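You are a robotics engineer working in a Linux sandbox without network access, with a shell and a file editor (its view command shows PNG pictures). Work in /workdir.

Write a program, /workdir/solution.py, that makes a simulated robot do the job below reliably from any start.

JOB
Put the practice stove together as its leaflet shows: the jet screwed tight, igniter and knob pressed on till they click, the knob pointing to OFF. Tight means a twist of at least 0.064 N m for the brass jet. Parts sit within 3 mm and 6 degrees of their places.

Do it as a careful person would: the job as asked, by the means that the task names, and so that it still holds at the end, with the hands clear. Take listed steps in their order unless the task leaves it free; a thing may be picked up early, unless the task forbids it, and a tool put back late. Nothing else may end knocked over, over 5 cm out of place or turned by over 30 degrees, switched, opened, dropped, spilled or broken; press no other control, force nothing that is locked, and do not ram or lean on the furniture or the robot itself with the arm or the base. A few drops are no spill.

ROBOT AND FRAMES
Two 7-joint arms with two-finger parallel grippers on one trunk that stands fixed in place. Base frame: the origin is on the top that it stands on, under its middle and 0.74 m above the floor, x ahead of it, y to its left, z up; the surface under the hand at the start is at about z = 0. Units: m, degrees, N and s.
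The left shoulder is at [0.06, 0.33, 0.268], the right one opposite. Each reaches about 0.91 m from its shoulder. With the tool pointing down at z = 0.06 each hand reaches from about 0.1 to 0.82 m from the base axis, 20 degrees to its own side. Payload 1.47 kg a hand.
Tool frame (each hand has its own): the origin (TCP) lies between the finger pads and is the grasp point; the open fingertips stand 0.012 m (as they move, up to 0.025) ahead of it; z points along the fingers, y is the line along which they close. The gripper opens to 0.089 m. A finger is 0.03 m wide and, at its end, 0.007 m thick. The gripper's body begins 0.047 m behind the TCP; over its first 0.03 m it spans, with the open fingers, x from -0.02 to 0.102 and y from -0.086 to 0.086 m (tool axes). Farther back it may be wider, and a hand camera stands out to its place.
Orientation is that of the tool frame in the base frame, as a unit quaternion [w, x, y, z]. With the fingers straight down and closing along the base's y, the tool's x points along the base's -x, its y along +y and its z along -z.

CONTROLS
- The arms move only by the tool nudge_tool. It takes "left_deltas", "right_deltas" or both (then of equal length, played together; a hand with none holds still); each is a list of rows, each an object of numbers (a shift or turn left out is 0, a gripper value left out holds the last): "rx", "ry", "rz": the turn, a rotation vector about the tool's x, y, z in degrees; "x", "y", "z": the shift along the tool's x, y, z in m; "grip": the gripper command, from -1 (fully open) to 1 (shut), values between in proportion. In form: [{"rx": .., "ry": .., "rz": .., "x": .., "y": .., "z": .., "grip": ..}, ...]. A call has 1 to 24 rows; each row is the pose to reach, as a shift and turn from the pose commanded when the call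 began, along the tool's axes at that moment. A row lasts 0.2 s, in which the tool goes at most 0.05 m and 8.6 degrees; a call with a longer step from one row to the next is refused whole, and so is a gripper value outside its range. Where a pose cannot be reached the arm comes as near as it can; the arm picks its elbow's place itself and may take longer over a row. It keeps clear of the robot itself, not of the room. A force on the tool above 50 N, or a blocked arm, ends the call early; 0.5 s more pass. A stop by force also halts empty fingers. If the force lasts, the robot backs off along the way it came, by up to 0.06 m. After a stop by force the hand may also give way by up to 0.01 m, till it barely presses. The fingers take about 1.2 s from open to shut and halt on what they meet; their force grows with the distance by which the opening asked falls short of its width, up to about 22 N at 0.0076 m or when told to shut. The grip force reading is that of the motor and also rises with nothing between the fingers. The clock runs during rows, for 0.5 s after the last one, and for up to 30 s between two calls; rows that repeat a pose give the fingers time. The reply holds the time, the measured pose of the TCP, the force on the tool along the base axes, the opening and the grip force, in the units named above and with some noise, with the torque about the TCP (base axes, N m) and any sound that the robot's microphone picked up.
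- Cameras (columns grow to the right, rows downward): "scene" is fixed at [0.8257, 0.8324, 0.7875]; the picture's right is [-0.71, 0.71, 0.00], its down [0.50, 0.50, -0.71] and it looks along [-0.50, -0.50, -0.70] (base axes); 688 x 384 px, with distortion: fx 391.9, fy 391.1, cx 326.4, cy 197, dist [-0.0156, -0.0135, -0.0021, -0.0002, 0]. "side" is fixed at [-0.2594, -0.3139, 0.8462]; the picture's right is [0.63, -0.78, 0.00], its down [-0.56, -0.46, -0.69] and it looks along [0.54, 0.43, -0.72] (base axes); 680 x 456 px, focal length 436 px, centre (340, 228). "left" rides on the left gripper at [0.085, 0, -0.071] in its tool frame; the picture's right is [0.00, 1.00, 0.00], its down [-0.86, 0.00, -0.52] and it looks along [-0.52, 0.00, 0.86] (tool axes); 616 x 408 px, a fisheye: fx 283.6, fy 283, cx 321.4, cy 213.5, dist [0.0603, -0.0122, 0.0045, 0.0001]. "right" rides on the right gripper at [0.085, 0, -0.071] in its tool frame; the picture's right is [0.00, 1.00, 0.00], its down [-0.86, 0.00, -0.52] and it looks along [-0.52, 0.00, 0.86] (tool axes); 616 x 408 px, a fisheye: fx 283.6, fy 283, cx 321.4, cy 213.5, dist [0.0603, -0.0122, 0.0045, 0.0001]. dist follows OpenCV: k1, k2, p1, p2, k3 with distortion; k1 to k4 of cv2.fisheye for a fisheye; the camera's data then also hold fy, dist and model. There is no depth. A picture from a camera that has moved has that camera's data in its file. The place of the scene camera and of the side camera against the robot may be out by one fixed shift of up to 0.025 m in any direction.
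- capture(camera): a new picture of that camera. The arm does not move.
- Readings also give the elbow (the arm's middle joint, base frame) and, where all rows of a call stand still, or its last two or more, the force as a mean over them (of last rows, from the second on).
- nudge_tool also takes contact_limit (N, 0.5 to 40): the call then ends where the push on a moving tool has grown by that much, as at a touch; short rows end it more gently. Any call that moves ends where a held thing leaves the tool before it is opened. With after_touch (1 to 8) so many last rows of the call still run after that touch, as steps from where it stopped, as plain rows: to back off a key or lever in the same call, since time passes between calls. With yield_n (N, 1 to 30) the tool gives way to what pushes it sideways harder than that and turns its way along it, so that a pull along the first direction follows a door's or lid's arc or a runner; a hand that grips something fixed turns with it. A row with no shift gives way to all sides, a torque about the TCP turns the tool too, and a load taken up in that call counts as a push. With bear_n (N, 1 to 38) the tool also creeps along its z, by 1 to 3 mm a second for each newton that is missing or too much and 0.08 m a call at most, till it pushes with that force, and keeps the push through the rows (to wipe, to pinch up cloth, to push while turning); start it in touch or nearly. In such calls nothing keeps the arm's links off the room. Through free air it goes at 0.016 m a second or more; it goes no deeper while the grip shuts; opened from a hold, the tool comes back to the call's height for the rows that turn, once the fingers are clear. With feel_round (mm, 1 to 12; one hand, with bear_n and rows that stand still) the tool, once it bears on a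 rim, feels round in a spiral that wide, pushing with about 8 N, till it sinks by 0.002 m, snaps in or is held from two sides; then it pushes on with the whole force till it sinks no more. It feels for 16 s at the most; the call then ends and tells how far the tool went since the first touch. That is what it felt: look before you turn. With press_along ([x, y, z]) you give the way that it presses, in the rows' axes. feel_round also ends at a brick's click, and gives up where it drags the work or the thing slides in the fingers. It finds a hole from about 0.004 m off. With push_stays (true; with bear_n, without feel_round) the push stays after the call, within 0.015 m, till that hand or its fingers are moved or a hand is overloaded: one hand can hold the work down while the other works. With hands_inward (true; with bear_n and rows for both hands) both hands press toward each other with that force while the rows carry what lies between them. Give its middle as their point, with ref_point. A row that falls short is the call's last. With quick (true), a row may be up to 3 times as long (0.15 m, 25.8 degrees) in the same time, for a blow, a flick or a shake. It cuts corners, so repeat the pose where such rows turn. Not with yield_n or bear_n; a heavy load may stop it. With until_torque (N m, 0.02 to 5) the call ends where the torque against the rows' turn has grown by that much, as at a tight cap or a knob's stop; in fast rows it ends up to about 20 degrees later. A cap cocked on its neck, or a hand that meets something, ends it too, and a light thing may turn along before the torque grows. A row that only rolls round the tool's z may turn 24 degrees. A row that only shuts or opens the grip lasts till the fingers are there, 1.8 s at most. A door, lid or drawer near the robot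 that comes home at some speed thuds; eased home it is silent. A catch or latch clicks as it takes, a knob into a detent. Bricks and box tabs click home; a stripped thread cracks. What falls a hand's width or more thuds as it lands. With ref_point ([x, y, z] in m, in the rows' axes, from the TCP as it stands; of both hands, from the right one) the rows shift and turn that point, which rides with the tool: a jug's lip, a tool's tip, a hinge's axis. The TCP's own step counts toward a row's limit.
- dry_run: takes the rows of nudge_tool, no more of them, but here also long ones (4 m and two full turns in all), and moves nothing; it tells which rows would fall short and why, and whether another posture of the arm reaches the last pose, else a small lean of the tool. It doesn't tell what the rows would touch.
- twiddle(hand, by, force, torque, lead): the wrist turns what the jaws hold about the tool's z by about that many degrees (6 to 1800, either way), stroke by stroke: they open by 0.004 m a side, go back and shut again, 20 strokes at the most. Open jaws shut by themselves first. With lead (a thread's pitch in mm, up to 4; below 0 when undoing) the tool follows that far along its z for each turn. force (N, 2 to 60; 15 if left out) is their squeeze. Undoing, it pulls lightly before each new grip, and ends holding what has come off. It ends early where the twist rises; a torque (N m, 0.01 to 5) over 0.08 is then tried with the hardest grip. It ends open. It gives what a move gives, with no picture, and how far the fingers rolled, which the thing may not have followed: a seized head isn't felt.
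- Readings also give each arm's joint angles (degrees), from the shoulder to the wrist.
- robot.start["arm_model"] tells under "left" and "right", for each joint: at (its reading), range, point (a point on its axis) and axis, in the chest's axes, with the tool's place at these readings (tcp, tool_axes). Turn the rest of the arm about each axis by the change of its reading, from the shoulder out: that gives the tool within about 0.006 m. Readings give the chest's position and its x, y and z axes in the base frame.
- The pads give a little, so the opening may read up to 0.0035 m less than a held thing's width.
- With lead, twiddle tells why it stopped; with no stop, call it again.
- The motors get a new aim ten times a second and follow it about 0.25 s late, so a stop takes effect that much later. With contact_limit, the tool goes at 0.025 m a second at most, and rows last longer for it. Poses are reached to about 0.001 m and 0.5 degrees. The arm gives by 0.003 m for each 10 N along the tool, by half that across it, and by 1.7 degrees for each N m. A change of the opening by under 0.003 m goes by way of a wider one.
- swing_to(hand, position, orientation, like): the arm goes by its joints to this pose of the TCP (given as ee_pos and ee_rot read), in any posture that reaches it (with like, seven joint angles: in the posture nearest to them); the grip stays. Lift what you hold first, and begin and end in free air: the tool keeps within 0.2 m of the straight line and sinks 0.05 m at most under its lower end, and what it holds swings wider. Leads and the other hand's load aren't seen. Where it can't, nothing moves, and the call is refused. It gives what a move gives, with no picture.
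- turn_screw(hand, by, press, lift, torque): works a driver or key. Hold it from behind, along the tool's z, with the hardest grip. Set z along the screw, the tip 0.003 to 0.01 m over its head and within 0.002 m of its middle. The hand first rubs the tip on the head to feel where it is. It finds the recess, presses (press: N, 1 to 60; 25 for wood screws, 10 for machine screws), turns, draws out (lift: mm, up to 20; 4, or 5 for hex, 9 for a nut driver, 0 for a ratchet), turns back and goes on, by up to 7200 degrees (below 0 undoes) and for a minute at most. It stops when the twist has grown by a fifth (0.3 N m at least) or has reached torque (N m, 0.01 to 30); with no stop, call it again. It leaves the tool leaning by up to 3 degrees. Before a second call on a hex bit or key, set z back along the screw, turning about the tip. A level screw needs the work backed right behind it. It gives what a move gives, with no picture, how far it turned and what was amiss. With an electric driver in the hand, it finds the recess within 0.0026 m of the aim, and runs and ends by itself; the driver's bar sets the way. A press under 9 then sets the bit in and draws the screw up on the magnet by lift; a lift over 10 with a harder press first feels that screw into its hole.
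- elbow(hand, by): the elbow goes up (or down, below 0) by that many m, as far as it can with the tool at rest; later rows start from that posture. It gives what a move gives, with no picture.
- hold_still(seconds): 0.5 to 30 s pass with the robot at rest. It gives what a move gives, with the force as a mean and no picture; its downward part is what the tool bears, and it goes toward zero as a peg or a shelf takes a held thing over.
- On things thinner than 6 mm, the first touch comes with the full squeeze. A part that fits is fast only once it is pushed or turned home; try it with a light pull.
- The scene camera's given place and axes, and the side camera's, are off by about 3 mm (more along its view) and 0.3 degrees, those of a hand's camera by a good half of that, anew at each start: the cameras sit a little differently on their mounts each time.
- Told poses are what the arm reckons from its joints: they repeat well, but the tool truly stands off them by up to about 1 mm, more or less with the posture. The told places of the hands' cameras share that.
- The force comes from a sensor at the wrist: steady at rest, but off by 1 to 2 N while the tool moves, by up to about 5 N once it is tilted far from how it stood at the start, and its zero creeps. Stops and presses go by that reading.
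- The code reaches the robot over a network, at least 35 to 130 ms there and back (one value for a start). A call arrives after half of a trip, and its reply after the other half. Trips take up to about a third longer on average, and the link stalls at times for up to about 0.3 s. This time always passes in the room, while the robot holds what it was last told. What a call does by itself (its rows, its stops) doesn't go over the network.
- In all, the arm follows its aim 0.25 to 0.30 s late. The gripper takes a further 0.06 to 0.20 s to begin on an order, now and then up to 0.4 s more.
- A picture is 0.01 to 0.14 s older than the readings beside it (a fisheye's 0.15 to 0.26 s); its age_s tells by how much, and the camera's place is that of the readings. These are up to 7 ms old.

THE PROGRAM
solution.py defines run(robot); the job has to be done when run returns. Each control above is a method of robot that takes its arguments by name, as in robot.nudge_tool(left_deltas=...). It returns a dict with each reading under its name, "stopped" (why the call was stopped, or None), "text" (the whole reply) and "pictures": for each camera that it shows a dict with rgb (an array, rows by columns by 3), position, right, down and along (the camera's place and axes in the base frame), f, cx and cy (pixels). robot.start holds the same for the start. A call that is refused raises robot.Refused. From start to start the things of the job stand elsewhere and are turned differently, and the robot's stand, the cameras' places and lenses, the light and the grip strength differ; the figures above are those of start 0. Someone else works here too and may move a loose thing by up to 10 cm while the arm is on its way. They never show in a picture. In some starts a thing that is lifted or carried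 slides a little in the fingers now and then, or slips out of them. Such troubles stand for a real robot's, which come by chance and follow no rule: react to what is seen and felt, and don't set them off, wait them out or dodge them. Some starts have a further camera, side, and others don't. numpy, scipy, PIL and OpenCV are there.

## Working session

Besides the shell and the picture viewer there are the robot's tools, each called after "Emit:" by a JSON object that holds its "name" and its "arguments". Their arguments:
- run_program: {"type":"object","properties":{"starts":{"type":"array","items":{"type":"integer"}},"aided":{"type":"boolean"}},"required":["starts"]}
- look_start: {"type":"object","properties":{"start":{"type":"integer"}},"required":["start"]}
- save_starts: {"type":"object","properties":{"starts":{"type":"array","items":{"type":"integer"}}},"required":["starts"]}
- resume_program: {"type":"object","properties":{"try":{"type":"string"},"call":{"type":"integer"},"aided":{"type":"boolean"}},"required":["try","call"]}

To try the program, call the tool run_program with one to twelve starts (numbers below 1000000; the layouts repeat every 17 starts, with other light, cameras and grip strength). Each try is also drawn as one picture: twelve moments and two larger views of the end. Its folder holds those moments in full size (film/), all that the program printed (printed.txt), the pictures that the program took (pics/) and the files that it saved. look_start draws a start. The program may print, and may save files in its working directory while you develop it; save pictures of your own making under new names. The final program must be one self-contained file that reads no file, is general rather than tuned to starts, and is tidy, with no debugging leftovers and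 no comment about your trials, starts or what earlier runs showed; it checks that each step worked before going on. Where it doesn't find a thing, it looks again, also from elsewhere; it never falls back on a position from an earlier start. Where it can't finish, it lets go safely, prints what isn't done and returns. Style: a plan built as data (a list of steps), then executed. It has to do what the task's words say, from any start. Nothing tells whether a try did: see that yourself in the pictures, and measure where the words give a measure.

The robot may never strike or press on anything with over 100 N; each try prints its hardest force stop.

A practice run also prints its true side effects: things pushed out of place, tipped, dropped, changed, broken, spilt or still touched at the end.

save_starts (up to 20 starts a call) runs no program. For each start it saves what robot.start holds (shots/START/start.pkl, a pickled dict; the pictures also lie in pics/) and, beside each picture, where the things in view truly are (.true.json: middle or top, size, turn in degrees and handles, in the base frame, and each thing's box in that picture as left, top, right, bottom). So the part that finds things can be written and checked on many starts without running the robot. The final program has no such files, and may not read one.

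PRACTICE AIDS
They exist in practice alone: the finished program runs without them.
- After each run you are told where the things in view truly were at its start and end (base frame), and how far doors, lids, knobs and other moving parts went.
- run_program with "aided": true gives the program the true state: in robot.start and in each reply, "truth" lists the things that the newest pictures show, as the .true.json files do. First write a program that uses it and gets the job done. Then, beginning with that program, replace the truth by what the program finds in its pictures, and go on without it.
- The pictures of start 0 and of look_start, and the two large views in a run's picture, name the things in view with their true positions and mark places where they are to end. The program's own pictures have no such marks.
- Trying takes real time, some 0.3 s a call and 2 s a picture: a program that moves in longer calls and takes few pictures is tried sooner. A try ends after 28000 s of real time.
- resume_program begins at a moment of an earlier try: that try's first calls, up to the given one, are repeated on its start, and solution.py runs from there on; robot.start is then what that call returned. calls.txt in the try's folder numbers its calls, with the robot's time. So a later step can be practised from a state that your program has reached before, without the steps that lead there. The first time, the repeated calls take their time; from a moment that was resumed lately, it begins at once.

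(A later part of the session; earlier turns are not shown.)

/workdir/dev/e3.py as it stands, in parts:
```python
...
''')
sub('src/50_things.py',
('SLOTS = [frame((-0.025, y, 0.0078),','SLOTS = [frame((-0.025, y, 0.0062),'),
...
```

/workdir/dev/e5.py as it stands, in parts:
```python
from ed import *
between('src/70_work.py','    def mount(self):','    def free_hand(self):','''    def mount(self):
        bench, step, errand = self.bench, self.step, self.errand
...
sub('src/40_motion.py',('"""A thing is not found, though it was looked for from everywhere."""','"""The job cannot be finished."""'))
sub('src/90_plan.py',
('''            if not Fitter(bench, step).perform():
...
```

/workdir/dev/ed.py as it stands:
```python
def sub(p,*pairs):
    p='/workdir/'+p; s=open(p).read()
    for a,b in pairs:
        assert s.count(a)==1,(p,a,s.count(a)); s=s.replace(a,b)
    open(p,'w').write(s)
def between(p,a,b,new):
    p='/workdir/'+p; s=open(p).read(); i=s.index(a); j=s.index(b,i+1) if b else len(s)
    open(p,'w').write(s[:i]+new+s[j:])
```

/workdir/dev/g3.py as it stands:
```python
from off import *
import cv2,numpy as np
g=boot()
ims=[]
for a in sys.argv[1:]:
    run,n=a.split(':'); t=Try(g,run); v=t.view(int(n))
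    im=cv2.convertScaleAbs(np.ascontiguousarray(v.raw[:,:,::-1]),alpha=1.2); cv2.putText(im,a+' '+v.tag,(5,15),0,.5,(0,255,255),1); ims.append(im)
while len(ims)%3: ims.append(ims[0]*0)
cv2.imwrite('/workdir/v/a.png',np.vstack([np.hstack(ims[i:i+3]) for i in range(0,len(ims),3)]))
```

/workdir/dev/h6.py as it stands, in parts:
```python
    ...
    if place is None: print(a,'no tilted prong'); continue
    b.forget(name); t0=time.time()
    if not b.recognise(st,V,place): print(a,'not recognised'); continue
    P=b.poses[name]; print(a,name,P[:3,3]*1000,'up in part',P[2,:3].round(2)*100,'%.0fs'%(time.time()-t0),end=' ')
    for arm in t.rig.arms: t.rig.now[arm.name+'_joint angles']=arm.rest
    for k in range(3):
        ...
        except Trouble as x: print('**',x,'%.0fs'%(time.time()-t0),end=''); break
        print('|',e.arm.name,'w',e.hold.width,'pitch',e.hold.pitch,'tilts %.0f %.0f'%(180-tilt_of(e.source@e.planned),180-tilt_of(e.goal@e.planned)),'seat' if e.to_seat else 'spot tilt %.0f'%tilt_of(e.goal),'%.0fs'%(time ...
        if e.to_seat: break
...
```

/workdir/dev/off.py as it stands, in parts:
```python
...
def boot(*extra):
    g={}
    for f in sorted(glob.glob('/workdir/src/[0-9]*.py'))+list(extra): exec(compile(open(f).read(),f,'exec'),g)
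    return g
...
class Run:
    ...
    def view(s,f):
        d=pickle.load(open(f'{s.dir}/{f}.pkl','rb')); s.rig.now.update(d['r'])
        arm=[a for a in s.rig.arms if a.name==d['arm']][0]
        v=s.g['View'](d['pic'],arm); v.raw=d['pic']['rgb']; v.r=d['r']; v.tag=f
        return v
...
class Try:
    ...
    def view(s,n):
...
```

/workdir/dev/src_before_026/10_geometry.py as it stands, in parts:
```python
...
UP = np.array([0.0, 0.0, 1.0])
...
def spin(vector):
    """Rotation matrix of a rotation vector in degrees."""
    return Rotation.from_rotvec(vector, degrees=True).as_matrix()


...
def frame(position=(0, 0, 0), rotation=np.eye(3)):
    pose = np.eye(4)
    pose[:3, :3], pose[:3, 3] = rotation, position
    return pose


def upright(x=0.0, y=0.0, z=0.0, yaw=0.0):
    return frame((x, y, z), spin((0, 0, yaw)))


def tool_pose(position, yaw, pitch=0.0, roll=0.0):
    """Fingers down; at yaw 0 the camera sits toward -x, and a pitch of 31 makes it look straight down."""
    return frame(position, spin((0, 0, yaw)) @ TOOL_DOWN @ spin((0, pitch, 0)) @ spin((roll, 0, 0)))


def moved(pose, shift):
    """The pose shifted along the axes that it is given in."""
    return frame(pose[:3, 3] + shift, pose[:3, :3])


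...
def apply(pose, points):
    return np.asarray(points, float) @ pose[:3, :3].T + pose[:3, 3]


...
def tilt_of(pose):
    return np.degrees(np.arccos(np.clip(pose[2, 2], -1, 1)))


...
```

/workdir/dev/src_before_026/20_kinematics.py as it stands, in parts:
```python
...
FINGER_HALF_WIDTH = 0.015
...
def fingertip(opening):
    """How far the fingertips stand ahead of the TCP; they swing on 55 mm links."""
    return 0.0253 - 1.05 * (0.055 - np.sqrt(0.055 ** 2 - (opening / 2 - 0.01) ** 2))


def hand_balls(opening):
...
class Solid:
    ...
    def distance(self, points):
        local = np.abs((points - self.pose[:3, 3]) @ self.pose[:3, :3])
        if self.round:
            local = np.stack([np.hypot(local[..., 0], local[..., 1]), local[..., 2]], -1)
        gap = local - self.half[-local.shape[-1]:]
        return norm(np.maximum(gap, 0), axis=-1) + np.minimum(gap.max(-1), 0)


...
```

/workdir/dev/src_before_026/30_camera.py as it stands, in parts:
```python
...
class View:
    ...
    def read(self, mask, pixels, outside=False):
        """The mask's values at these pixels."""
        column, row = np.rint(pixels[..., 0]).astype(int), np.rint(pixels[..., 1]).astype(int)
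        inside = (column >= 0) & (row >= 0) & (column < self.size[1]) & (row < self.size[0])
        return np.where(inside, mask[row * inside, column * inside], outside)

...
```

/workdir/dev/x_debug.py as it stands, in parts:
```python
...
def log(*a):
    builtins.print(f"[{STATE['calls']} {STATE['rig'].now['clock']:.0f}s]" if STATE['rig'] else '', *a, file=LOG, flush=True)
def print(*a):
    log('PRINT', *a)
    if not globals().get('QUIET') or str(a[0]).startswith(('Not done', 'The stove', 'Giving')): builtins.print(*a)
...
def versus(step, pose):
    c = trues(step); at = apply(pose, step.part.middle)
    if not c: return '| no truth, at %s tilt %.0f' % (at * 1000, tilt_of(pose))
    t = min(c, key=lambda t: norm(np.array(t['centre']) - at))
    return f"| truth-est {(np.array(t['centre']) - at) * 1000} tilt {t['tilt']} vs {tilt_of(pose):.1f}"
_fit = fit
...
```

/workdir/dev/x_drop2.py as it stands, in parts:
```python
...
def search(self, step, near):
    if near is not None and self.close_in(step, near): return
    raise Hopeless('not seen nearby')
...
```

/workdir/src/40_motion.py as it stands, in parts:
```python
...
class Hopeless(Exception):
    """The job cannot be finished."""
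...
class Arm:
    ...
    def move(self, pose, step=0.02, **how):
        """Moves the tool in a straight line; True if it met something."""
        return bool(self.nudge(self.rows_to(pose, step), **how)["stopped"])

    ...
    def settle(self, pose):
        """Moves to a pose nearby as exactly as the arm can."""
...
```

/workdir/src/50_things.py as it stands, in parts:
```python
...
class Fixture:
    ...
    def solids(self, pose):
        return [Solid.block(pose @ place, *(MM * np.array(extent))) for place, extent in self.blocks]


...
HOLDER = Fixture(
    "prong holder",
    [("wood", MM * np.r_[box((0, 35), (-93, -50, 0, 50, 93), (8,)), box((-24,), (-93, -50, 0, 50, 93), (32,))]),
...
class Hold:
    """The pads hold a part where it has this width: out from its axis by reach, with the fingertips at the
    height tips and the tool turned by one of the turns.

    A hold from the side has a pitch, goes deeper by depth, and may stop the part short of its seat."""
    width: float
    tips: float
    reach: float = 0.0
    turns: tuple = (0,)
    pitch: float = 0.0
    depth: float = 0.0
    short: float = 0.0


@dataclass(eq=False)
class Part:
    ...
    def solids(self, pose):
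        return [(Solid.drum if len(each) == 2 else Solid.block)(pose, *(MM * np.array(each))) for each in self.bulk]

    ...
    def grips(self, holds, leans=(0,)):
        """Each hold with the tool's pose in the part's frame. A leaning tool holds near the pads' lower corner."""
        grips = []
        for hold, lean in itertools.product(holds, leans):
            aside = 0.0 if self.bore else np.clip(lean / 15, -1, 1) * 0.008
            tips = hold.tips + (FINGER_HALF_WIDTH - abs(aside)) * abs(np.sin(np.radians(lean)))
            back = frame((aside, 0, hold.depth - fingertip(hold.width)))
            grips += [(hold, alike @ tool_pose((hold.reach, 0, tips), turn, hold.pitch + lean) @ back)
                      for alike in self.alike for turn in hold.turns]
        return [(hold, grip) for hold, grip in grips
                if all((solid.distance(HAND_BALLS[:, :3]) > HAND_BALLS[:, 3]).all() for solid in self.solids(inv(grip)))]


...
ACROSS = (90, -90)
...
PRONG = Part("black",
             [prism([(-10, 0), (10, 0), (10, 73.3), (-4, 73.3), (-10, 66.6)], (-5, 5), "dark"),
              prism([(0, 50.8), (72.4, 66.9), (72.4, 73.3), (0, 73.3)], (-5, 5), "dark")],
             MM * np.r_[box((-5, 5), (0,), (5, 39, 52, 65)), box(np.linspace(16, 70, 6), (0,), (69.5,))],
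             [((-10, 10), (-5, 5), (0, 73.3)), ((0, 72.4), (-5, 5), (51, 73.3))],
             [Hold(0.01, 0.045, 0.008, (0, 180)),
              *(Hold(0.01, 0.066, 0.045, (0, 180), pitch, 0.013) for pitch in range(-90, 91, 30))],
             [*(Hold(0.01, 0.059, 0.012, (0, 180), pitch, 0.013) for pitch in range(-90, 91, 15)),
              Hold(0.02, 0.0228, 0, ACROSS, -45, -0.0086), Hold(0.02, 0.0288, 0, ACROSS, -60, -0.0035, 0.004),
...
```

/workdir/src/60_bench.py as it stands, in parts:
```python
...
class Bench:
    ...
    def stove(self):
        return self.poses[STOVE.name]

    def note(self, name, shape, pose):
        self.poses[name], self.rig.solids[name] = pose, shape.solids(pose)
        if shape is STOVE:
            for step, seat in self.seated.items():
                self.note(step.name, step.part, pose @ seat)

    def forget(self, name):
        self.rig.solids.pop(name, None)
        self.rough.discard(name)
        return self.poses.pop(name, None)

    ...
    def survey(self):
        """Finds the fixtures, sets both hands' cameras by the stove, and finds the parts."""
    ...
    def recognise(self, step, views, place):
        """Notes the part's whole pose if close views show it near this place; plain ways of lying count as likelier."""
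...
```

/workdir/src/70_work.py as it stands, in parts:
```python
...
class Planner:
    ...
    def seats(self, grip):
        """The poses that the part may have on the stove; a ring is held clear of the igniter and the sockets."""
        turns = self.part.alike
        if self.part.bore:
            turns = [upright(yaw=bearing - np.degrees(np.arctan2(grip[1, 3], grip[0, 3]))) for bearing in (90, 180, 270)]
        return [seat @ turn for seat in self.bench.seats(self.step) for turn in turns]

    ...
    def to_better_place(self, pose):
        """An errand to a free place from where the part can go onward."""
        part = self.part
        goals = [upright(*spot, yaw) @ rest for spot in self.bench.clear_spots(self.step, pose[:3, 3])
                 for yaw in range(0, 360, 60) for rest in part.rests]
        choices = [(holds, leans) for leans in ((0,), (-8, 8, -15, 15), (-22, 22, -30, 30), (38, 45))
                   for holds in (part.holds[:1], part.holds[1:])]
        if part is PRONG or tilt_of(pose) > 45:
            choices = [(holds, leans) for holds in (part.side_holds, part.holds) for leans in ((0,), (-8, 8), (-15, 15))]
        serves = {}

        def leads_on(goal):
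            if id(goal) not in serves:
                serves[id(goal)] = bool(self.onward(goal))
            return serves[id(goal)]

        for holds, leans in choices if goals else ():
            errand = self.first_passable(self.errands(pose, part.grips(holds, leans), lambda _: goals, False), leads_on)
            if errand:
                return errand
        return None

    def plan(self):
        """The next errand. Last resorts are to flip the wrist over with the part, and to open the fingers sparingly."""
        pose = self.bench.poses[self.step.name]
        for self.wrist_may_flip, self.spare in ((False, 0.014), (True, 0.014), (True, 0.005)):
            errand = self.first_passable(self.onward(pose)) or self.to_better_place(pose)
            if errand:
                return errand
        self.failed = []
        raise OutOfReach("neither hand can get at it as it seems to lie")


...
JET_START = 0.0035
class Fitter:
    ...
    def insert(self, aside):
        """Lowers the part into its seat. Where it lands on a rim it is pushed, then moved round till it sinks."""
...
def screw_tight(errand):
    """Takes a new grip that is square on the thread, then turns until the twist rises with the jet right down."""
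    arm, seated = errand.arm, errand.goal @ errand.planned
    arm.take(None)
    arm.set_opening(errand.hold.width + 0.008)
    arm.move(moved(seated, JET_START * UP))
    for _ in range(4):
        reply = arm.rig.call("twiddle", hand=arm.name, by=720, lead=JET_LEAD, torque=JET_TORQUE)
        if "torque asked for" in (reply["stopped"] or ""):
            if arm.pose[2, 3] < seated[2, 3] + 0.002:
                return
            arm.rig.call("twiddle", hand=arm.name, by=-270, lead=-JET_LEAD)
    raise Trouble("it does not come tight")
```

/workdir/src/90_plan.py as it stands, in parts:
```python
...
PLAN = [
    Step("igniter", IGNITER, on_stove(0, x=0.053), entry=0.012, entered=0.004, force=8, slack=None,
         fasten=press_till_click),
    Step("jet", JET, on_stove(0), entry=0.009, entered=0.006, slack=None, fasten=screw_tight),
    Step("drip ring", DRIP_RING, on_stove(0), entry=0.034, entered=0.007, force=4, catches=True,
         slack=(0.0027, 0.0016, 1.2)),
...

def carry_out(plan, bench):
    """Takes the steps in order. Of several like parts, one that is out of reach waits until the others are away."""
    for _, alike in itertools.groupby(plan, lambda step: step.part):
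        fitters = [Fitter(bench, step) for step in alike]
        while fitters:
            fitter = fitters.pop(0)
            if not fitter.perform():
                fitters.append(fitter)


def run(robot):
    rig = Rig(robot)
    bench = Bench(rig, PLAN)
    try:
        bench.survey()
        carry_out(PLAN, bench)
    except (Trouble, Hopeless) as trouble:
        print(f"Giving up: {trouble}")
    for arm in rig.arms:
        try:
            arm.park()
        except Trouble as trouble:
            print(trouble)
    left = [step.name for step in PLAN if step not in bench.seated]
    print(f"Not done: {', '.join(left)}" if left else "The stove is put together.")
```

```bash
cd /workdir; for s in 68 69 70 71 72 73 74 75; do echo == $s; grep -E "INJECTED|RECOGNISE|PRINT|insert|SITS|plan .*(spot|lean [1-9])" runs/027_start$s/log.txt | awk '{k=$0; sub(/^\[[^]]*\] */,"",k)} /RECOGNISE/{sub(/_close_in 3/,"",$0)} {print}' | grep -v "slipped out" | sed -E 's/ q \[.*\] lean/ lean/; s/^\[([0-9]+) [0-9]+s\]/\1/; s/neither hand can get at it as it seems to lie/OOR/; s/ max [0-9.]+//; s/truth-est //' | cut -c1-150 > /tmp/l$s; python3 - $s <<'EOF'
import sys,re
L=open('/tmp/l'+sys.argv[1]).read().split('\n'); seen={}; 
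for i,l in enumerate(L):
    if 'OOR' in l:
        k=l.split('PRINT')[1]; seen[k]=seen.get(k,0)+1
        if seen[k]>1: continue
    if 'RECOGNISE' in l:
        n=re.search(r'prong-(\d)',l)
        if n and seen.get(' pan prong %s: OOR'%n.group(1),0)>0 and i+1<len(L) and 'OOR' in L[i+1]: continue
    if 'insert True' in l or 'SITS True' in l: 
        if 'SITS' in l: print(l[:16])
        continue
    print(l)
EOF
done
```

```text
== 68
112   INJECTED drop, share 0.08
127  RECOGNISE 024_pan-prong-1 [ 383.8 -194.9   30. ] False 0.09/365 [([0.384, -0.058, 0.044], 2), ([0.385, -0.108, 0.044], 2), ([0.387, -0.158, 0.044
136  RECOGNISE 027_pan-prong-1 [ 377.5 -352.2    6.2] True 0.75/485 | [0.1 0.9 0.1] tilt 90 vs 90.9
136  plan right seat from [ 334.2 -329.8    5.2] lean 60 w 20 reach 0 tool tilt 31 goal tilt 0
172  SITS True 0
190   INJECTED drop, share 0.05
205  RECOGNISE 038_pan-prong-2 [ 383.5 -153.9   30. ] False 0.24/347 [([0.384, -0.058, 0.044], 2), ([0.385, -0.108, 0.044], 2), ([0.515, -0.219, 0.005
214  RECOGNISE 041_pan-prong-2 [ 514.1 -217.9    7.7] True 0.71/478 | [-0.7 -0.2 -0. ] tilt 90 vs 90.0
214  plan left seat from [ 523.4 -171.2    5. ] lean 45 w 20 reach 0 tool tilt 45 goal tilt 0
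258  SITS True 0
274   INJECTED drop, share 0.00
286  RECOGNISE 052_pan-prong-3 [ 384.2 -107.3   30. ] True 0.81/411 | [-0.4 -0.9  0.8] tilt 2 vs 2.1
322  SITS True 0
336   INJECTED drop, share 0.00
350  RECOGNISE 063_pan-prong-4 [383.  -55.9  30. ] True 0.34/364 | [-0.6 -0.2  0.6] tilt 3 vs 3.0
385  SITS True 0
386 PRINT Not done: jet, drip ring, burner cup, flame ring, flame ring cover, crown, crown cap, knob

== 69
117   INJECTED drop, share 0.22
129  RECOGNISE 024_pan-prong-1 [ 410.8 -306.8   30. ] True 0.66/446 | [0.9 1.1 0.6] tilt 65 vs 65.0
129  plan right seat from [ 350.8 -322.4   45.1] lean 45 w 20 reach 0 tool tilt 73 goal tilt 0
168  SITS True 0
185   INJECTED drop, share 0.38
199  RECOGNISE 035_pan-prong-2 [ 390.6 -176.3   30. ] True 0.72/283 | [ 0.6  1.1 -0.5] tilt 90 vs 90.6
199 PRINT pan prong 2: OOR
213   INJECTED drop, share 0.00
225  RECOGNISE 041_pan-prong-3 [ 414.  -249.8   30. ] True 0.82/428 | [1.  1.2 0.4] tilt 7 vs 6.6
259  SITS True 0
281   INJECTED drop, share 0.36
297  RECOGNISE 052_pan-prong-4 [414.5 -66.2  30. ] True 0.82/367 | [ 1.   1.3 -0. ] tilt 90 vs 90.0
297 PRINT pan prong 4: OOR
501 PRINT SKIPPED pan prong 2 the pan prong 2 could not be put in place
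501 PRINT SKIPPED pan prong 4 the pan prong 4 could not be put in place
503 PRINT Not done: jet, drip ring, burner cup, flame ring, flame ring cover, crown, crown cap, pan prong 2, pan prong 4, knob

== 70
65  plan left spot [210. 520.   0.] from [138. 400.   0.] lean 30 w 13 reach 0 tool tilt 30 goal tilt 0
70  plan left spot [210. 520.   0.] from [138.3 399.1   0. ] lean 30 w 13 reach 0 tool tilt 30 goal tilt 0
102  RECOGNISE 021_igniter [210. 520.  17.] True 0.50/102 | [-0.6 -0.9  0. ] tilt 0 vs 0.0
156  RECOGNISE 029_pan-prong-1 [ 469.3 -309.9   30. ] True 0.85/401 | [-0.4 -0.2  0.6] tilt 2 vs 2.5
168   INJECTED drop, share 0.00
180  RECOGNISE 034_pan-prong-1 [ 468.7 -308.6   30. ] True 0.39/333 | [-0.2 -0.2  0.8] tilt 2 vs 2.0
213  SITS True 0
228   INJECTED drop, share 0.00
240  RECOGNISE 045_pan-prong-2 [ 470.8 -260.1   30. ] True 0.79/387 | [-0.3  0.2  0.5] tilt 4 vs 3.9
270  SITS True 0
294  RECOGNISE 055_pan-prong-3 [ 473.8 -210.    30. ] True 0.79/397 | [ 0.2 -0.4  0.3] tilt 2 vs 2.4
306   INJECTED drop, share 0.00
318  RECOGNISE 060_pan-prong-3 [ 472.2 -209.9   30. ] True 0.33/337 | [-0.3 -0.5  0.6] tilt 3 vs 2.3
353  SITS True 0
373   INJECTED drop, share 0.32
389  RECOGNISE 071_pan-prong-4 [470.1 -10.9  30. ] True 0.60/245 | [ 1.3  6.5 -0. ] tilt 90 vs 90.0
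389 PRINT pan prong 4: OOR
505 PRINT SKIPPED pan prong 4 the pan prong 4 could not be put in place
508 PRINT Not done: jet, drip ring, burner cup, flame ring, flame ring cover, crown, crown cap, pan prong 4, knob

== 71
109   INJECTED drop, share 0.26
121  RECOGNISE 024_pan-prong-1 [ 471.5 -257.3   30. ] True 0.68/438 | [-0.4 -0.4  1. ] tilt 59 vs 59.2
121 PRINT pan prong 1: OOR
121  plan left spot [277.5 571.    7.3] from [ 435.7 -265.7    8. ] lean 15 w 10 reach 45 tool tilt 13 goal tilt 47
128  plan left spot [277.5 571.    7.3] from [ 444.  -270.8    8. ] lean 30 w 10 reach 45 tool tilt 28 goal tilt 47
140   INJECTED drop, share 0.00
155  RECOGNISE 030_pan-prong-2 [ 476.4 -271.7   30. ] True 0.57/395 | [-0.8 -1.1  0.4] tilt 51 vs 51.2
194  SITS True 0
209   INJECTED drop, share 0.07
221  RECOGNISE 041_pan-prong-3 [ 474.7 -217.1   30. ] True 0.84/437 | [-0.2 -0.6  0.7] tilt 65 vs 65.1
263  SITS True 0
280   INJECTED drop, share 0.29
292  RECOGNISE 052_pan-prong-4 [458.4 -70.1  30. ] True 0.58/414 | [-0.4 -1.2  0.6] tilt 70 vs 68.8
292 PRINT pan prong 4: OOR
301  RECOGNISE 055_pan-prong-1 [ 450.4 -252.6   28. ] True 0.84/438 | [-1.  -1.2  1.3] tilt 59 vs 59.3
339  SITS True 0
413 PRINT SKIPPED pan prong 4 the pan prong 4 could not be put in place
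415 PRINT Not done: jet, drip ring, burner cup, flame ring, flame ring cover, crown, crown cap, pan prong 4, knob

== 72
67  plan left spot [300. 520.   0.] from [165. 271.   0.] lean 15 w 13 reach 0 tool tilt 15 goal tilt 0
77  plan left spot [300. 520.   0.] from [163.7 270.5   0. ] lean 15 w 13 reach 0 tool tilt 15 goal tilt 0
116  RECOGNISE 021_igniter [300. 520.  17.] True 0.44/97 | [-0.4  0.4 -0.9] tilt 0 vs 0.3
163   INJECTED drop, share 0.32
175  RECOGNISE 030_pan-prong-1 [ 516.4 -207.2   30. ] False 0.15/461 [([0.551, -0.162, 0.044], 2), ([0.548, -0.211, 0.044], 3), ([0.545, -0.262, 0.044
184  RECOGNISE 033_pan-prong-1 [ 376.8 -123.1   31.1] True 0.74/318 | [ 0.2 -1.3 -0. ] tilt 90 vs 90.0
184 PRINT pan prong 1: OOR
198   INJECTED drop, share 0.00
210  RECOGNISE 039_pan-prong-2 [ 545.3 -261.8   30. ] True 0.81/409 | [-0.8  0.8  0.4] tilt 2 vs 2.7
245  SITS True 0
260   INJECTED drop, share 0.12
275  RECOGNISE 050_pan-prong-3 [ 544.5 -192.1   30. ] False 0.21/387 [([0.55, -0.163, 0.044], 2), ([1.184, -0.166, -0.703], 180), ([0.263, 0.073, 0.10
288  RECOGNISE 053_pan-prong-3 [567.2 -78.5  47.2] False 0.14/266 [([0.55, -0.163, 0.044], 2), ([1.184, -0.166, -0.703], 180), ([0.263, 0.073, 0.107],
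301  RECOGNISE 056_pan-prong-3 [379.  101.4 122.2] False 0.26/321 [([0.55, -0.163, 0.044], 2), ([1.184, -0.166, -0.703], 180), ([0.263, 0.073, 0.107],
301 PRINT SKIPPED pan prong 3 not seen nearby
319   INJECTED drop, share 0.18
334  RECOGNISE 062_pan-prong-4 [ 540.8 -128.4   30. ] False 0.32/214 [([0.616, -0.127, 0.006], 87), ([1.184, -0.166, -0.703], 180), ([0.263, 0.073, 0.
345  RECOGNISE 065_pan-prong-4 [ 613.9 -129.9    6.7] True 0.45/160 | [-1.2 -0.2  0.2] tilt 87 vs 88.9
345 PRINT pan prong 4: OOR
556 PRINT SKIPPED pan prong 1 the pan prong 1 could not be put in place
556 PRINT SKIPPED pan prong 4 the pan prong 4 could not be put in place
558 PRINT Not done: jet, drip ring, burner cup, flame ring, flame ring cover, crown, crown cap, pan prong 1, pan prong 3, pan prong 4, knob

== 73
126   INJECTED drop, share 0.18
138  RECOGNISE 024_pan-prong-1 [ 478.6 -278.    30. ] False 0.74/443 [([0.476, -0.163, 0.044], 2), ([0.478, -0.213, 0.044], 2), ([0.479, -0.262, 0.044
147  RECOGNISE 027_pan-prong-1 [ 543.9 -330.3    5.2] True 0.80/490 | [-0.1 -0.6  0.2] tilt 86 vs 86.1
147  plan left seat from [ 531.3 -374.    11.1] lean 60 w 20 reach 0 tool tilt 27 goal tilt 0
191  SITS True 0
207   INJECTED drop, share 0.00
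219  RECOGNISE 038_pan-prong-2 [ 479.  -259.4   30. ] True 0.42/352 | [ 1.1 -0.5  0.6] tilt 3 vs 2.1
254  SITS True 0
269   INJECTED drop, share 0.00
281  RECOGNISE 049_pan-prong-3 [ 475.5 -210.8   30. ] True 0.84/437 | [ 0.7 -0.2  0.4] tilt 65 vs 65.1
317  SITS True 0
333   INJECTED drop, share 0.06
345  RECOGNISE 060_pan-prong-4 [ 470.2 -126.8   30. ] False 0.32/421 [([0.474, -0.031, 0.023], 90), ([0.377, 0.187, 0.106], 3), ([0.263, 0.074, 0.106]
354  RECOGNISE 063_pan-prong-4 [473.1 -27.6  18.4] True 0.66/468 | [ 1.1 -0.8  0.4] tilt 90 vs 89.9
354 PRINT pan prong 4: OOR
428 PRINT SKIPPED pan prong 4 the pan prong 4 could not be put in place
430 PRINT Not done: jet, drip ring, burner cup, flame ring, flame ring cover, crown, crown cap, pan prong 4, knob

== 74
64  plan left spot [360. 640.   0.] from [339. 328.   0.] lean 15 w 13 reach 0 tool tilt 15 goal tilt 0
69  plan left spot [360. 640.   0.] from [338.8 327.9   0. ] lean 15 w 13 reach 0 tool tilt 15 goal tilt 0
102  RECOGNISE 021_igniter [360. 640.  17.] True 0.51/99 | [0.9 0.  0. ] tilt 0 vs 0.0
150   INJECTED drop, share 0.24
162  RECOGNISE 030_pan-prong-1 [ 492.4 -250.1   30. ] True 0.63/524 | [-0.6  0.1  0.6] tilt 19 vs 18.5
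162  plan right seat from [ 466.  -270.8   38.6] lean 60 w 20 reach 0 tool tilt 61 goal tilt 0
206  SITS True 0
224   INJECTED drop, share 0.48
236  RECOGNISE 041_pan-prong-2 [ 446.9 -119.3   30. ] True 0.73/399 | [-1.  -0.5  1.3] tilt 51 vs 50.5
236  plan right seat from [ 430.  -113.3    6.8] lean 60 w 20 reach 0 tool tilt 48 goal tilt 0
274  SITS True 0
292   INJECTED drop, share 0.00
306  RECOGNISE 052_pan-prong-3 [ 490.6 -202.5   30. ] True 0.86/401 | [-0.3  0.4  0.9] tilt 65 vs 64.8
306  plan left seat from [ 446.9 -204.3   36.7] lean 60 w 10 reach 12 tool tilt 5 goal tilt 0
350  SITS True 0
365   INJECTED drop, share 0.00
379  RECOGNISE 063_pan-prong-4 [ 485.1 -152.1   30. ] True 0.38/357 | [-0.5 -0.4  0.6] tilt 2 vs 2.1
410  SITS True 0
413 PRINT Not done: jet, drip ring, burner cup, flame ring, flame ring cover, crown, crown cap, knob

== 75
112   INJECTED drop, share 0.00
124  RECOGNISE 024_pan-prong-1 [ 503.6 -414.1   30. ] True 0.45/397 | [-0.6 -1.1  0.5] tilt 2 vs 2.8
157  SITS True 0
173   INJECTED drop, share 0.00
185  RECOGNISE 035_pan-prong-2 [ 502.  -361.7   30. ] True 0.32/393 | [-0.5 -0.5  0.5] tilt 2 vs 2.0
217  SITS True 0
233   INJECTED drop, share 0.18
245  RECOGNISE 046_pan-prong-3 [ 499.5 -280.5   30. ] True 0.46/347 | [-0.9 -0.1  0.6] tilt 70 vs 70.6
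245  plan right spot [ 225.  -500.     7.3] from [ 454.9 -281.5   45.6] lean 30 w 20 reach 0 tool tilt 73 goal tilt 47
283  RECOGNISE 052_pan-prong-3 [ 273.1 -500.     9.5] True 0.87/431 | [-0.9 -0.1  0.5] tilt 46 vs 47.0
323  SITS True 0
339   INJECTED drop, share 0.13
351  RECOGNISE 063_pan-prong-4 [ 487.3 -186.9   30. ] True 0.78/422 | [ 0.4 -0.4 -0. ] tilt 90 vs 90.0
351  plan right spot [ 236.7 -542.3    5. ] from [ 467.9 -187.3    5. ] lean 105 w 20 reach 0 tool tilt 15 goal tilt 90
391  RECOGNISE 069_pan-prong-4 [ 252.8 -497.     5. ] True 0.76/482 | [ 0.3 -0.8  0.6] tilt 90 vs 88.9
391  plan right seat from [ 237.  -541.7    3.2] lean 60 w 20 reach 0 tool tilt 29 goal tilt 0
428  SITS True 0
430 PRINT Not done: jet, drip ring, burner cup, flame ring, flame ring cover, crown, crown cap, knob
```

```bash
cd /workdir/dev; export OMP_NUM_THREADS=1; python3 g3.py 027_start69:35 027_start69:52 027_start70:71 027_start71:52 027_start72:33 027_start72:65 027_start73:63 027_start71:24 027_start72:50
```

```text
(no output)
```

View /workdir/v/a.png

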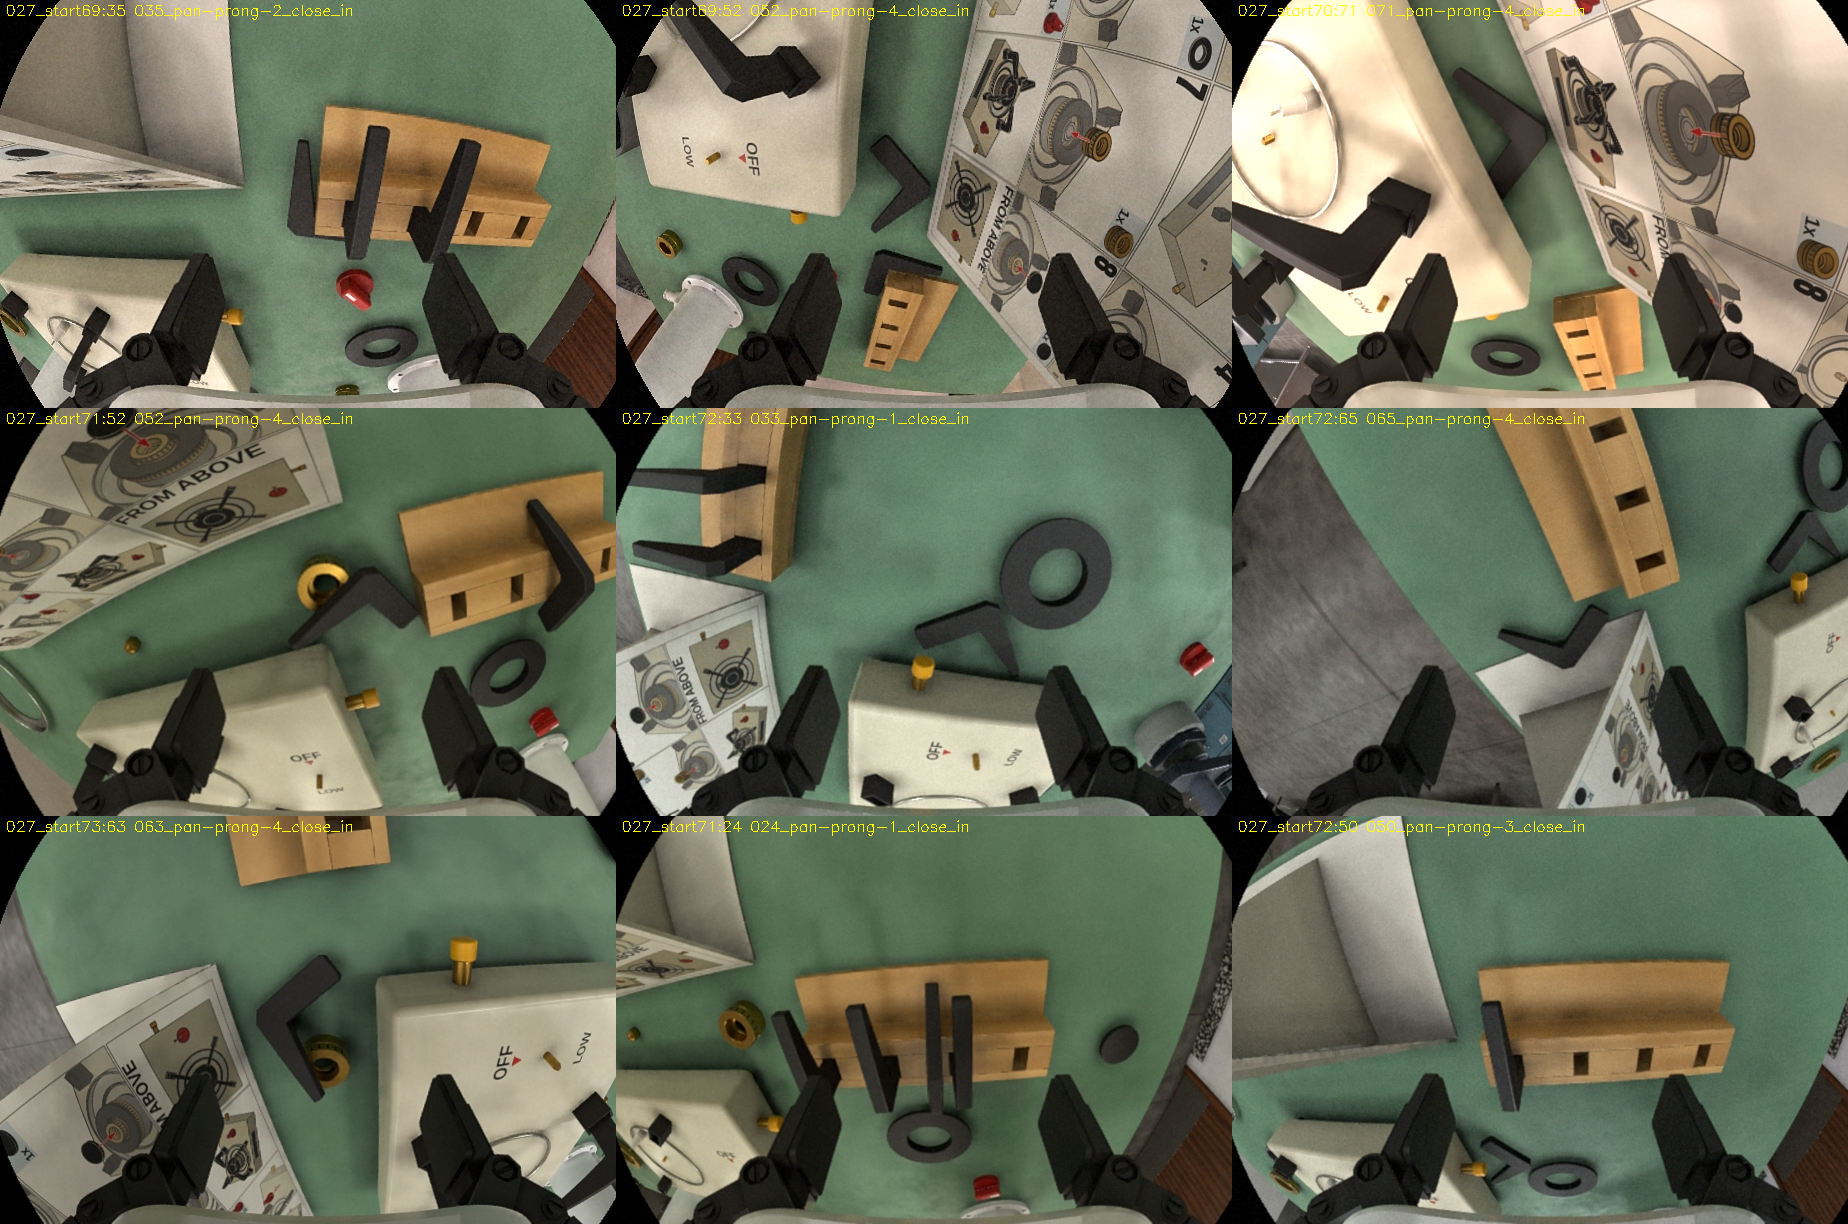

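```bash
cd /workdir; python3 - <<'EOF'
import sys; sys.path.insert(0,'dev')
from ed import *
sub('src/50_things.py',
 ("""    A hold from the side has a pitch, goes deeper by depth, and may stop the part short of its seat.\"\"\"""",
  """    A hold from the side has a pitch, goes deeper by depth, may stop the part short of its seat, and may be rolled.\"\"\""""),
 ("    short: float = 0.0\n","    short: float = 0.0\n    roll: float = 0.0\n"),
 ("""            tips = hold.tips + (FINGER_HALF_WIDTH - abs(aside)) * abs(np.sin(np.radians(lean)))
            back = frame((aside, 0, hold.depth - fingertip(hold.width)))
            grips += [(hold, alike @ tool_pose((hold.reach, 0, tips), turn, hold.pitch + lean) @ back)
""","""            depth = hold.depth - (FINGER_HALF_WIDTH - abs(aside)) * abs(np.sin(np.radians(lean)))
            leaning = (upright(z=depth, yaw=hold.roll) @ frame(rotation=spin((0, lean, 0)))
                       @ frame((aside, 0, -fingertip(hold.width))))
            grips += [(hold, alike @ tool_pose((hold.reach, 0, hold.tips), turn, hold.pitch) @ leaning)
"""),
 ("""              *(Hold(0.01, 0.066, 0.045, (0, 180), pitch, 0.013) for pitch in range(-90, 91, 30))],
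""","""              *(Hold(0.01, 0.066, 0.045, (0, 180), pitch, 0.013) for pitch in range(-90, 91, 30)),
              *(Hold(width, z, x, ACROSS, pitch, 0.004, roll=roll) for pitch in (90, -90) for width, z, x, roll
                in ((0.02, 0.005, 0, 0), (0.02, 0.02, 0, 0), (0.02, 0.035, 0, 0), (0.017, 0.065, 0.038, 90),
                    (0.012, 0.067, 0.062, 90)))],
"""))
between('src/70_work.py',"        choices = [(holds, leans) for leans in ((0,), (-8","        serves = {}",
"""        choices = [(holds, leans) for leans in ((0,), (-8, 8, -15, 15), (-22, 22, -30, 30), (-38, 38, -45, 45))
                   for holds in (part.side_holds, part.holds[:1], part.holds[1:])]
""")
s=open('dev/h6.py').read()
s=s.replace("    b.forget(name); t0","    for x in PLAN[1:8]: b.forget(x.name)\n    if not any(x.name=='drip ring' for x in b.seated):\n        for x in PLAN[2:8]: b.seated[x]=x.seats[0]; b.note(x.name,x.part,b.stove@x.seats[0])\n    b.forget(name); t0")
s=s.replace("'w',e.hold.width,","'w',e.hold.width,'at',e.hold.reach,e.hold.tips,'open',e.opening,")
s=s.replace("    for arm in t.rig.arms: t.rig","    if len(a.split(':'))>2: [b.forget(x.name) for x in PLAN if x.part is PRONG and x is not st and x not in b.seated]\n    for arm in t.rig.arms: t.rig")
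open('dev/h6.py','w').write(s)
EOF
cd dev; export OMP_NUM_THREADS=1; for a in 023_start57:105:x 023_start67:108 027_start69:35:x 027_start69:52 027_start70:71 027_start71:52 027_start72:33 027_start72:65 027_start73:63 027_start71:24; do python3 h6.py $a 2>&1 | tail -3 & done; wait
```

```text
027_start69:35:x pan prong 2 [ 351. -218.    6.] up in part [   4. -100.   -2.] 14s ** neither hand can get at it as it seems to lie 4s
027_start71:24 pan prong 1 [ 403. -251.   36.] up in part [-86.   2.  51.] 13s ** neither hand can get at it as it seems to lie 5s
023_start67:108 pan prong 3 [259. 203.  10.] up in part [100.   0.   0.] 13s | left w 0.012 at 0.062 0.067 open 0.026000000000000002 pitch 90 tilts 90 0 spot tilt 90 4s | left w 0.02 at 0 0.0288 open 0.034 pitch 60 tilts 30 60 seat 2s 
027_start71:52 pan prong 4 [ 425. -135.    4.] up in part [10. 93. 36.] 10s | left w 0.017 at 0.038 0.065 open 0.031 pitch 90 tilts 22 0 spot tilt 90 9s | left w 0.02 at 0 0.0288 open 0.034 pitch -60 tilts 30 60 seat 2s 
027_start72:65 pan prong 4 [ 569. -122.    7.] up in part [  -7. -100.    2.] 13s | right w 0.012 at 0.062 0.067 open 0.026000000000000002 pitch 90 tilts 34 30 spot tilt 90 6s | left w 0.02 at 0 0.0228 open 0.034 pitch -45 tilts 45 45 seat 2s 
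027_start70:71 pan prong 4 [420.   7.   5.] up in part [  0. 100.   0.] 18s ** neither hand can get at it as it seems to lie 4s
027_start72:33 pan prong 1 [386. -89.   5.] up in part [   0. -100.    0.] 18s ** neither hand can get at it as it seems to lie 4s
023_start57:105:x pan prong 1 [ 439. -117.    6.] up in part [ 27. -96.   1.] 15s | right w 0.012 at 0.062 0.067 open 0.026000000000000002 pitch -90 tilts 16 0 spot tilt 90 8s | right w 0.02 at 0 0.0228 open 0.034 pitch -45 tilts 45 45 seat 1s 
027_start73:63 pan prong 4 [459. -74.   9.] up in part [45. 89.  0.] 16s | left w 0.017 at 0.038 0.065 open 0.031 pitch 90 tilts 27 0 spot tilt 90 9s | left w 0.02 at 0 0.0228 open 0.034 pitch -45 tilts 45 45 seat 0s 
027_start69:52 pan prong 4 [347. -16.   5.] up in part [   0. -100.    0.] 17s ** neither hand can get at it as it seems to lie 51s
```

```bash
cd /workdir/dev; export OMP_NUM_THREADS=1; cat > t6.py <<'EOF'
from off import *
g=boot(); globals().update(g); np.set_printoptions(precision=0,suppress=True,linewidth=200)
run,n=sys.argv[1].split(':'); t=Try(g,run); n=int(n)
V=[t.view(k) for k in range(n,n+3)]; name=V[0].tag.split('_')[1].replace('-',' '); st=t.steps[name]; b=t.bench
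c=[x for x in V[-1].r['truth'] if x['name']=='pan prong']
place=min((np.array(x['centre']) for x in c if x['tilt']>8),key=lambda p:norm(p-V[0].tool[:3,3]),default=None)
for x in PLAN[1:8]: b.forget(x.name)
b.forget(name); b.recognise(st,V,place); P=b.poses[name]
[b.forget(x.name) for x in PLAN if x.part is PRONG and x is not st and x not in b.seated]
out=[sys.argv[1], str(apply(P,[(0,0,0),(0,0,.07),(.07,0,.07)])[:,:2].ravel()*1000)+str(b.stove[:2,3]*1000)+str(b.poses['prong holder'][:2,3]*1000)+str([x['centre'] for x in V[-1].r['truth'] if x['name']=='prong holder'])]; R=[]
for h,gr in PRONG.grips(PRONG.holds+PRONG.side_holds,(0,-8,8,-15,15,-22,22,-30,30,-38,38,-45,45)):
    T=P@gr; B=hand_balls(h.width+.005); C=apply(T,B[:,:3])
    gaps={k:min((s.distance(C)-B[:,3]).min() for s in v) for k,v in t.rig.solids.items() if k!=name}; tb=(C[:,2]-B[:,3]).min()
    k=min(gaps,key=gaps.get)
    if tb>.002: R.append((gaps[k],f'{h.width} {h.reach} {h.tips} {h.pitch} tilt {180-tilt_of(T):.0f} {k} {gaps[k]*1000:.0f}'))
print('\n'.join(out+[r[1] for r in sorted(R)[::-1][:5]]))
EOF
for a in 027_start69:35 027_start69:52 027_start70:71 027_start72:33; do python3 t6.py $a & done; wait
```

```text
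027_start70:71
[420.   7. 478.  45. 440. 104.][320. 130.][ 462. -236.][[0.462, -0.233, 0.018]]
0.02 0 0.0228 -45 tilt 15 stove -0
0.02 0 0.0288 -60 tilt 15 stove -3
0.02 0 0.0288 -60 tilt 8 stove -4
0.02 0 0.0228 -45 tilt 7 stove -5
0.02 0 0.0228 -45 tilt 0 stove -7
027_start69:35
[ 351. -218.  364. -149.  433. -163.][220. 129.][ 402. -272.][[0.405, -0.274, 0.018]]
0.012 0.062 0.067 90 tilt 43 prong holder -3
0.012 0.062 0.067 -90 tilt 43 prong holder -3
0.012 0.062 0.067 90 tilt 17 prong holder -5
0.012 0.062 0.067 -90 tilt 17 prong holder -5
0.012 0.062 0.067 90 tilt 10 prong holder -5
027_start69:52
[ 347.  -16.  399.  -63.  351. -114.][220. 129.][ 402. -272.][[0.403, -0.275, 0.018]]
0.012 0.062 0.067 -90 tilt 38 prong holder 19
0.012 0.062 0.067 -90 tilt 45 prong holder 16
0.012 0.062 0.067 -90 tilt 30 stove 14
0.02 0 0.0228 -45 tilt 7 pan prong 1 9
0.02 0 0.0288 -60 tilt 8 leaflet 7
027_start72:33
[ 386.  -89.  328. -128.  288.  -71.][320. 129.][ 534. -236.][[0.54, -0.237, 0.018]]
0.02 0 0.0228 -45 tilt 60 stove 0
0.02 0 0.0288 -60 tilt 68 stove 0
0.02 0 0.0288 -60 tilt 0 stove 0
0.02 0 0.0288 60 tilt 0 stove 0
0.02 0 0.0228 -45 tilt 0 stove 0
```

```bash
cd /workdir; python3 - <<'EOF'
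import sys; sys.path.insert(0,'dev')
from ed import *
sub('src/70_work.py',("    arm.move(moved(seated, JET_START * UP))\n","    arm.settle(moved(seated, JET_START * UP))\n"))
sub('src/90_plan.py',
 ("""        bench.survey()
        carry_out(PLAN, bench)
""","""        look_at_everything(bench)
        carry_out(PLAN, bench)
"""),
 ('''def carry_out(plan, bench):''','''def look_at_everything(bench):
    for _ in range(3):
        try:
            return bench.survey()
        except Trouble as trouble:
            print(trouble)
    raise Hopeless("the things on the table cannot be made out")


def carry_out(plan, bench):'''),
 ("    except (Trouble, Hopeless) as trouble:\n        print(f\"Giving up: {trouble}\")","    except Hopeless as reason:\n        print(f\"Giving up: {reason}\")"))
EOF
cat > dev/sum.sh <<'EOF'
#!/bin/bash
# usage: sum.sh batch
for r in /workdir/runs/$1_start*; do echo "== $(basename $r)"; grep -E "PRINT|DROP at|RECOGNISE.*False|insert False|SITS False|REFUSED|pop|Traceback|Error|survey misses \[.+\]|end, real" $r/log.txt | sed -E 's/^\[([0-9]+) [0-9]+s\]/\1/' | cut -c1-${2:-140}; done
EOF
chmod +x dev/sum.sh; dev/build.sh dev/x_debug.py
```

```text
(no output)
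```

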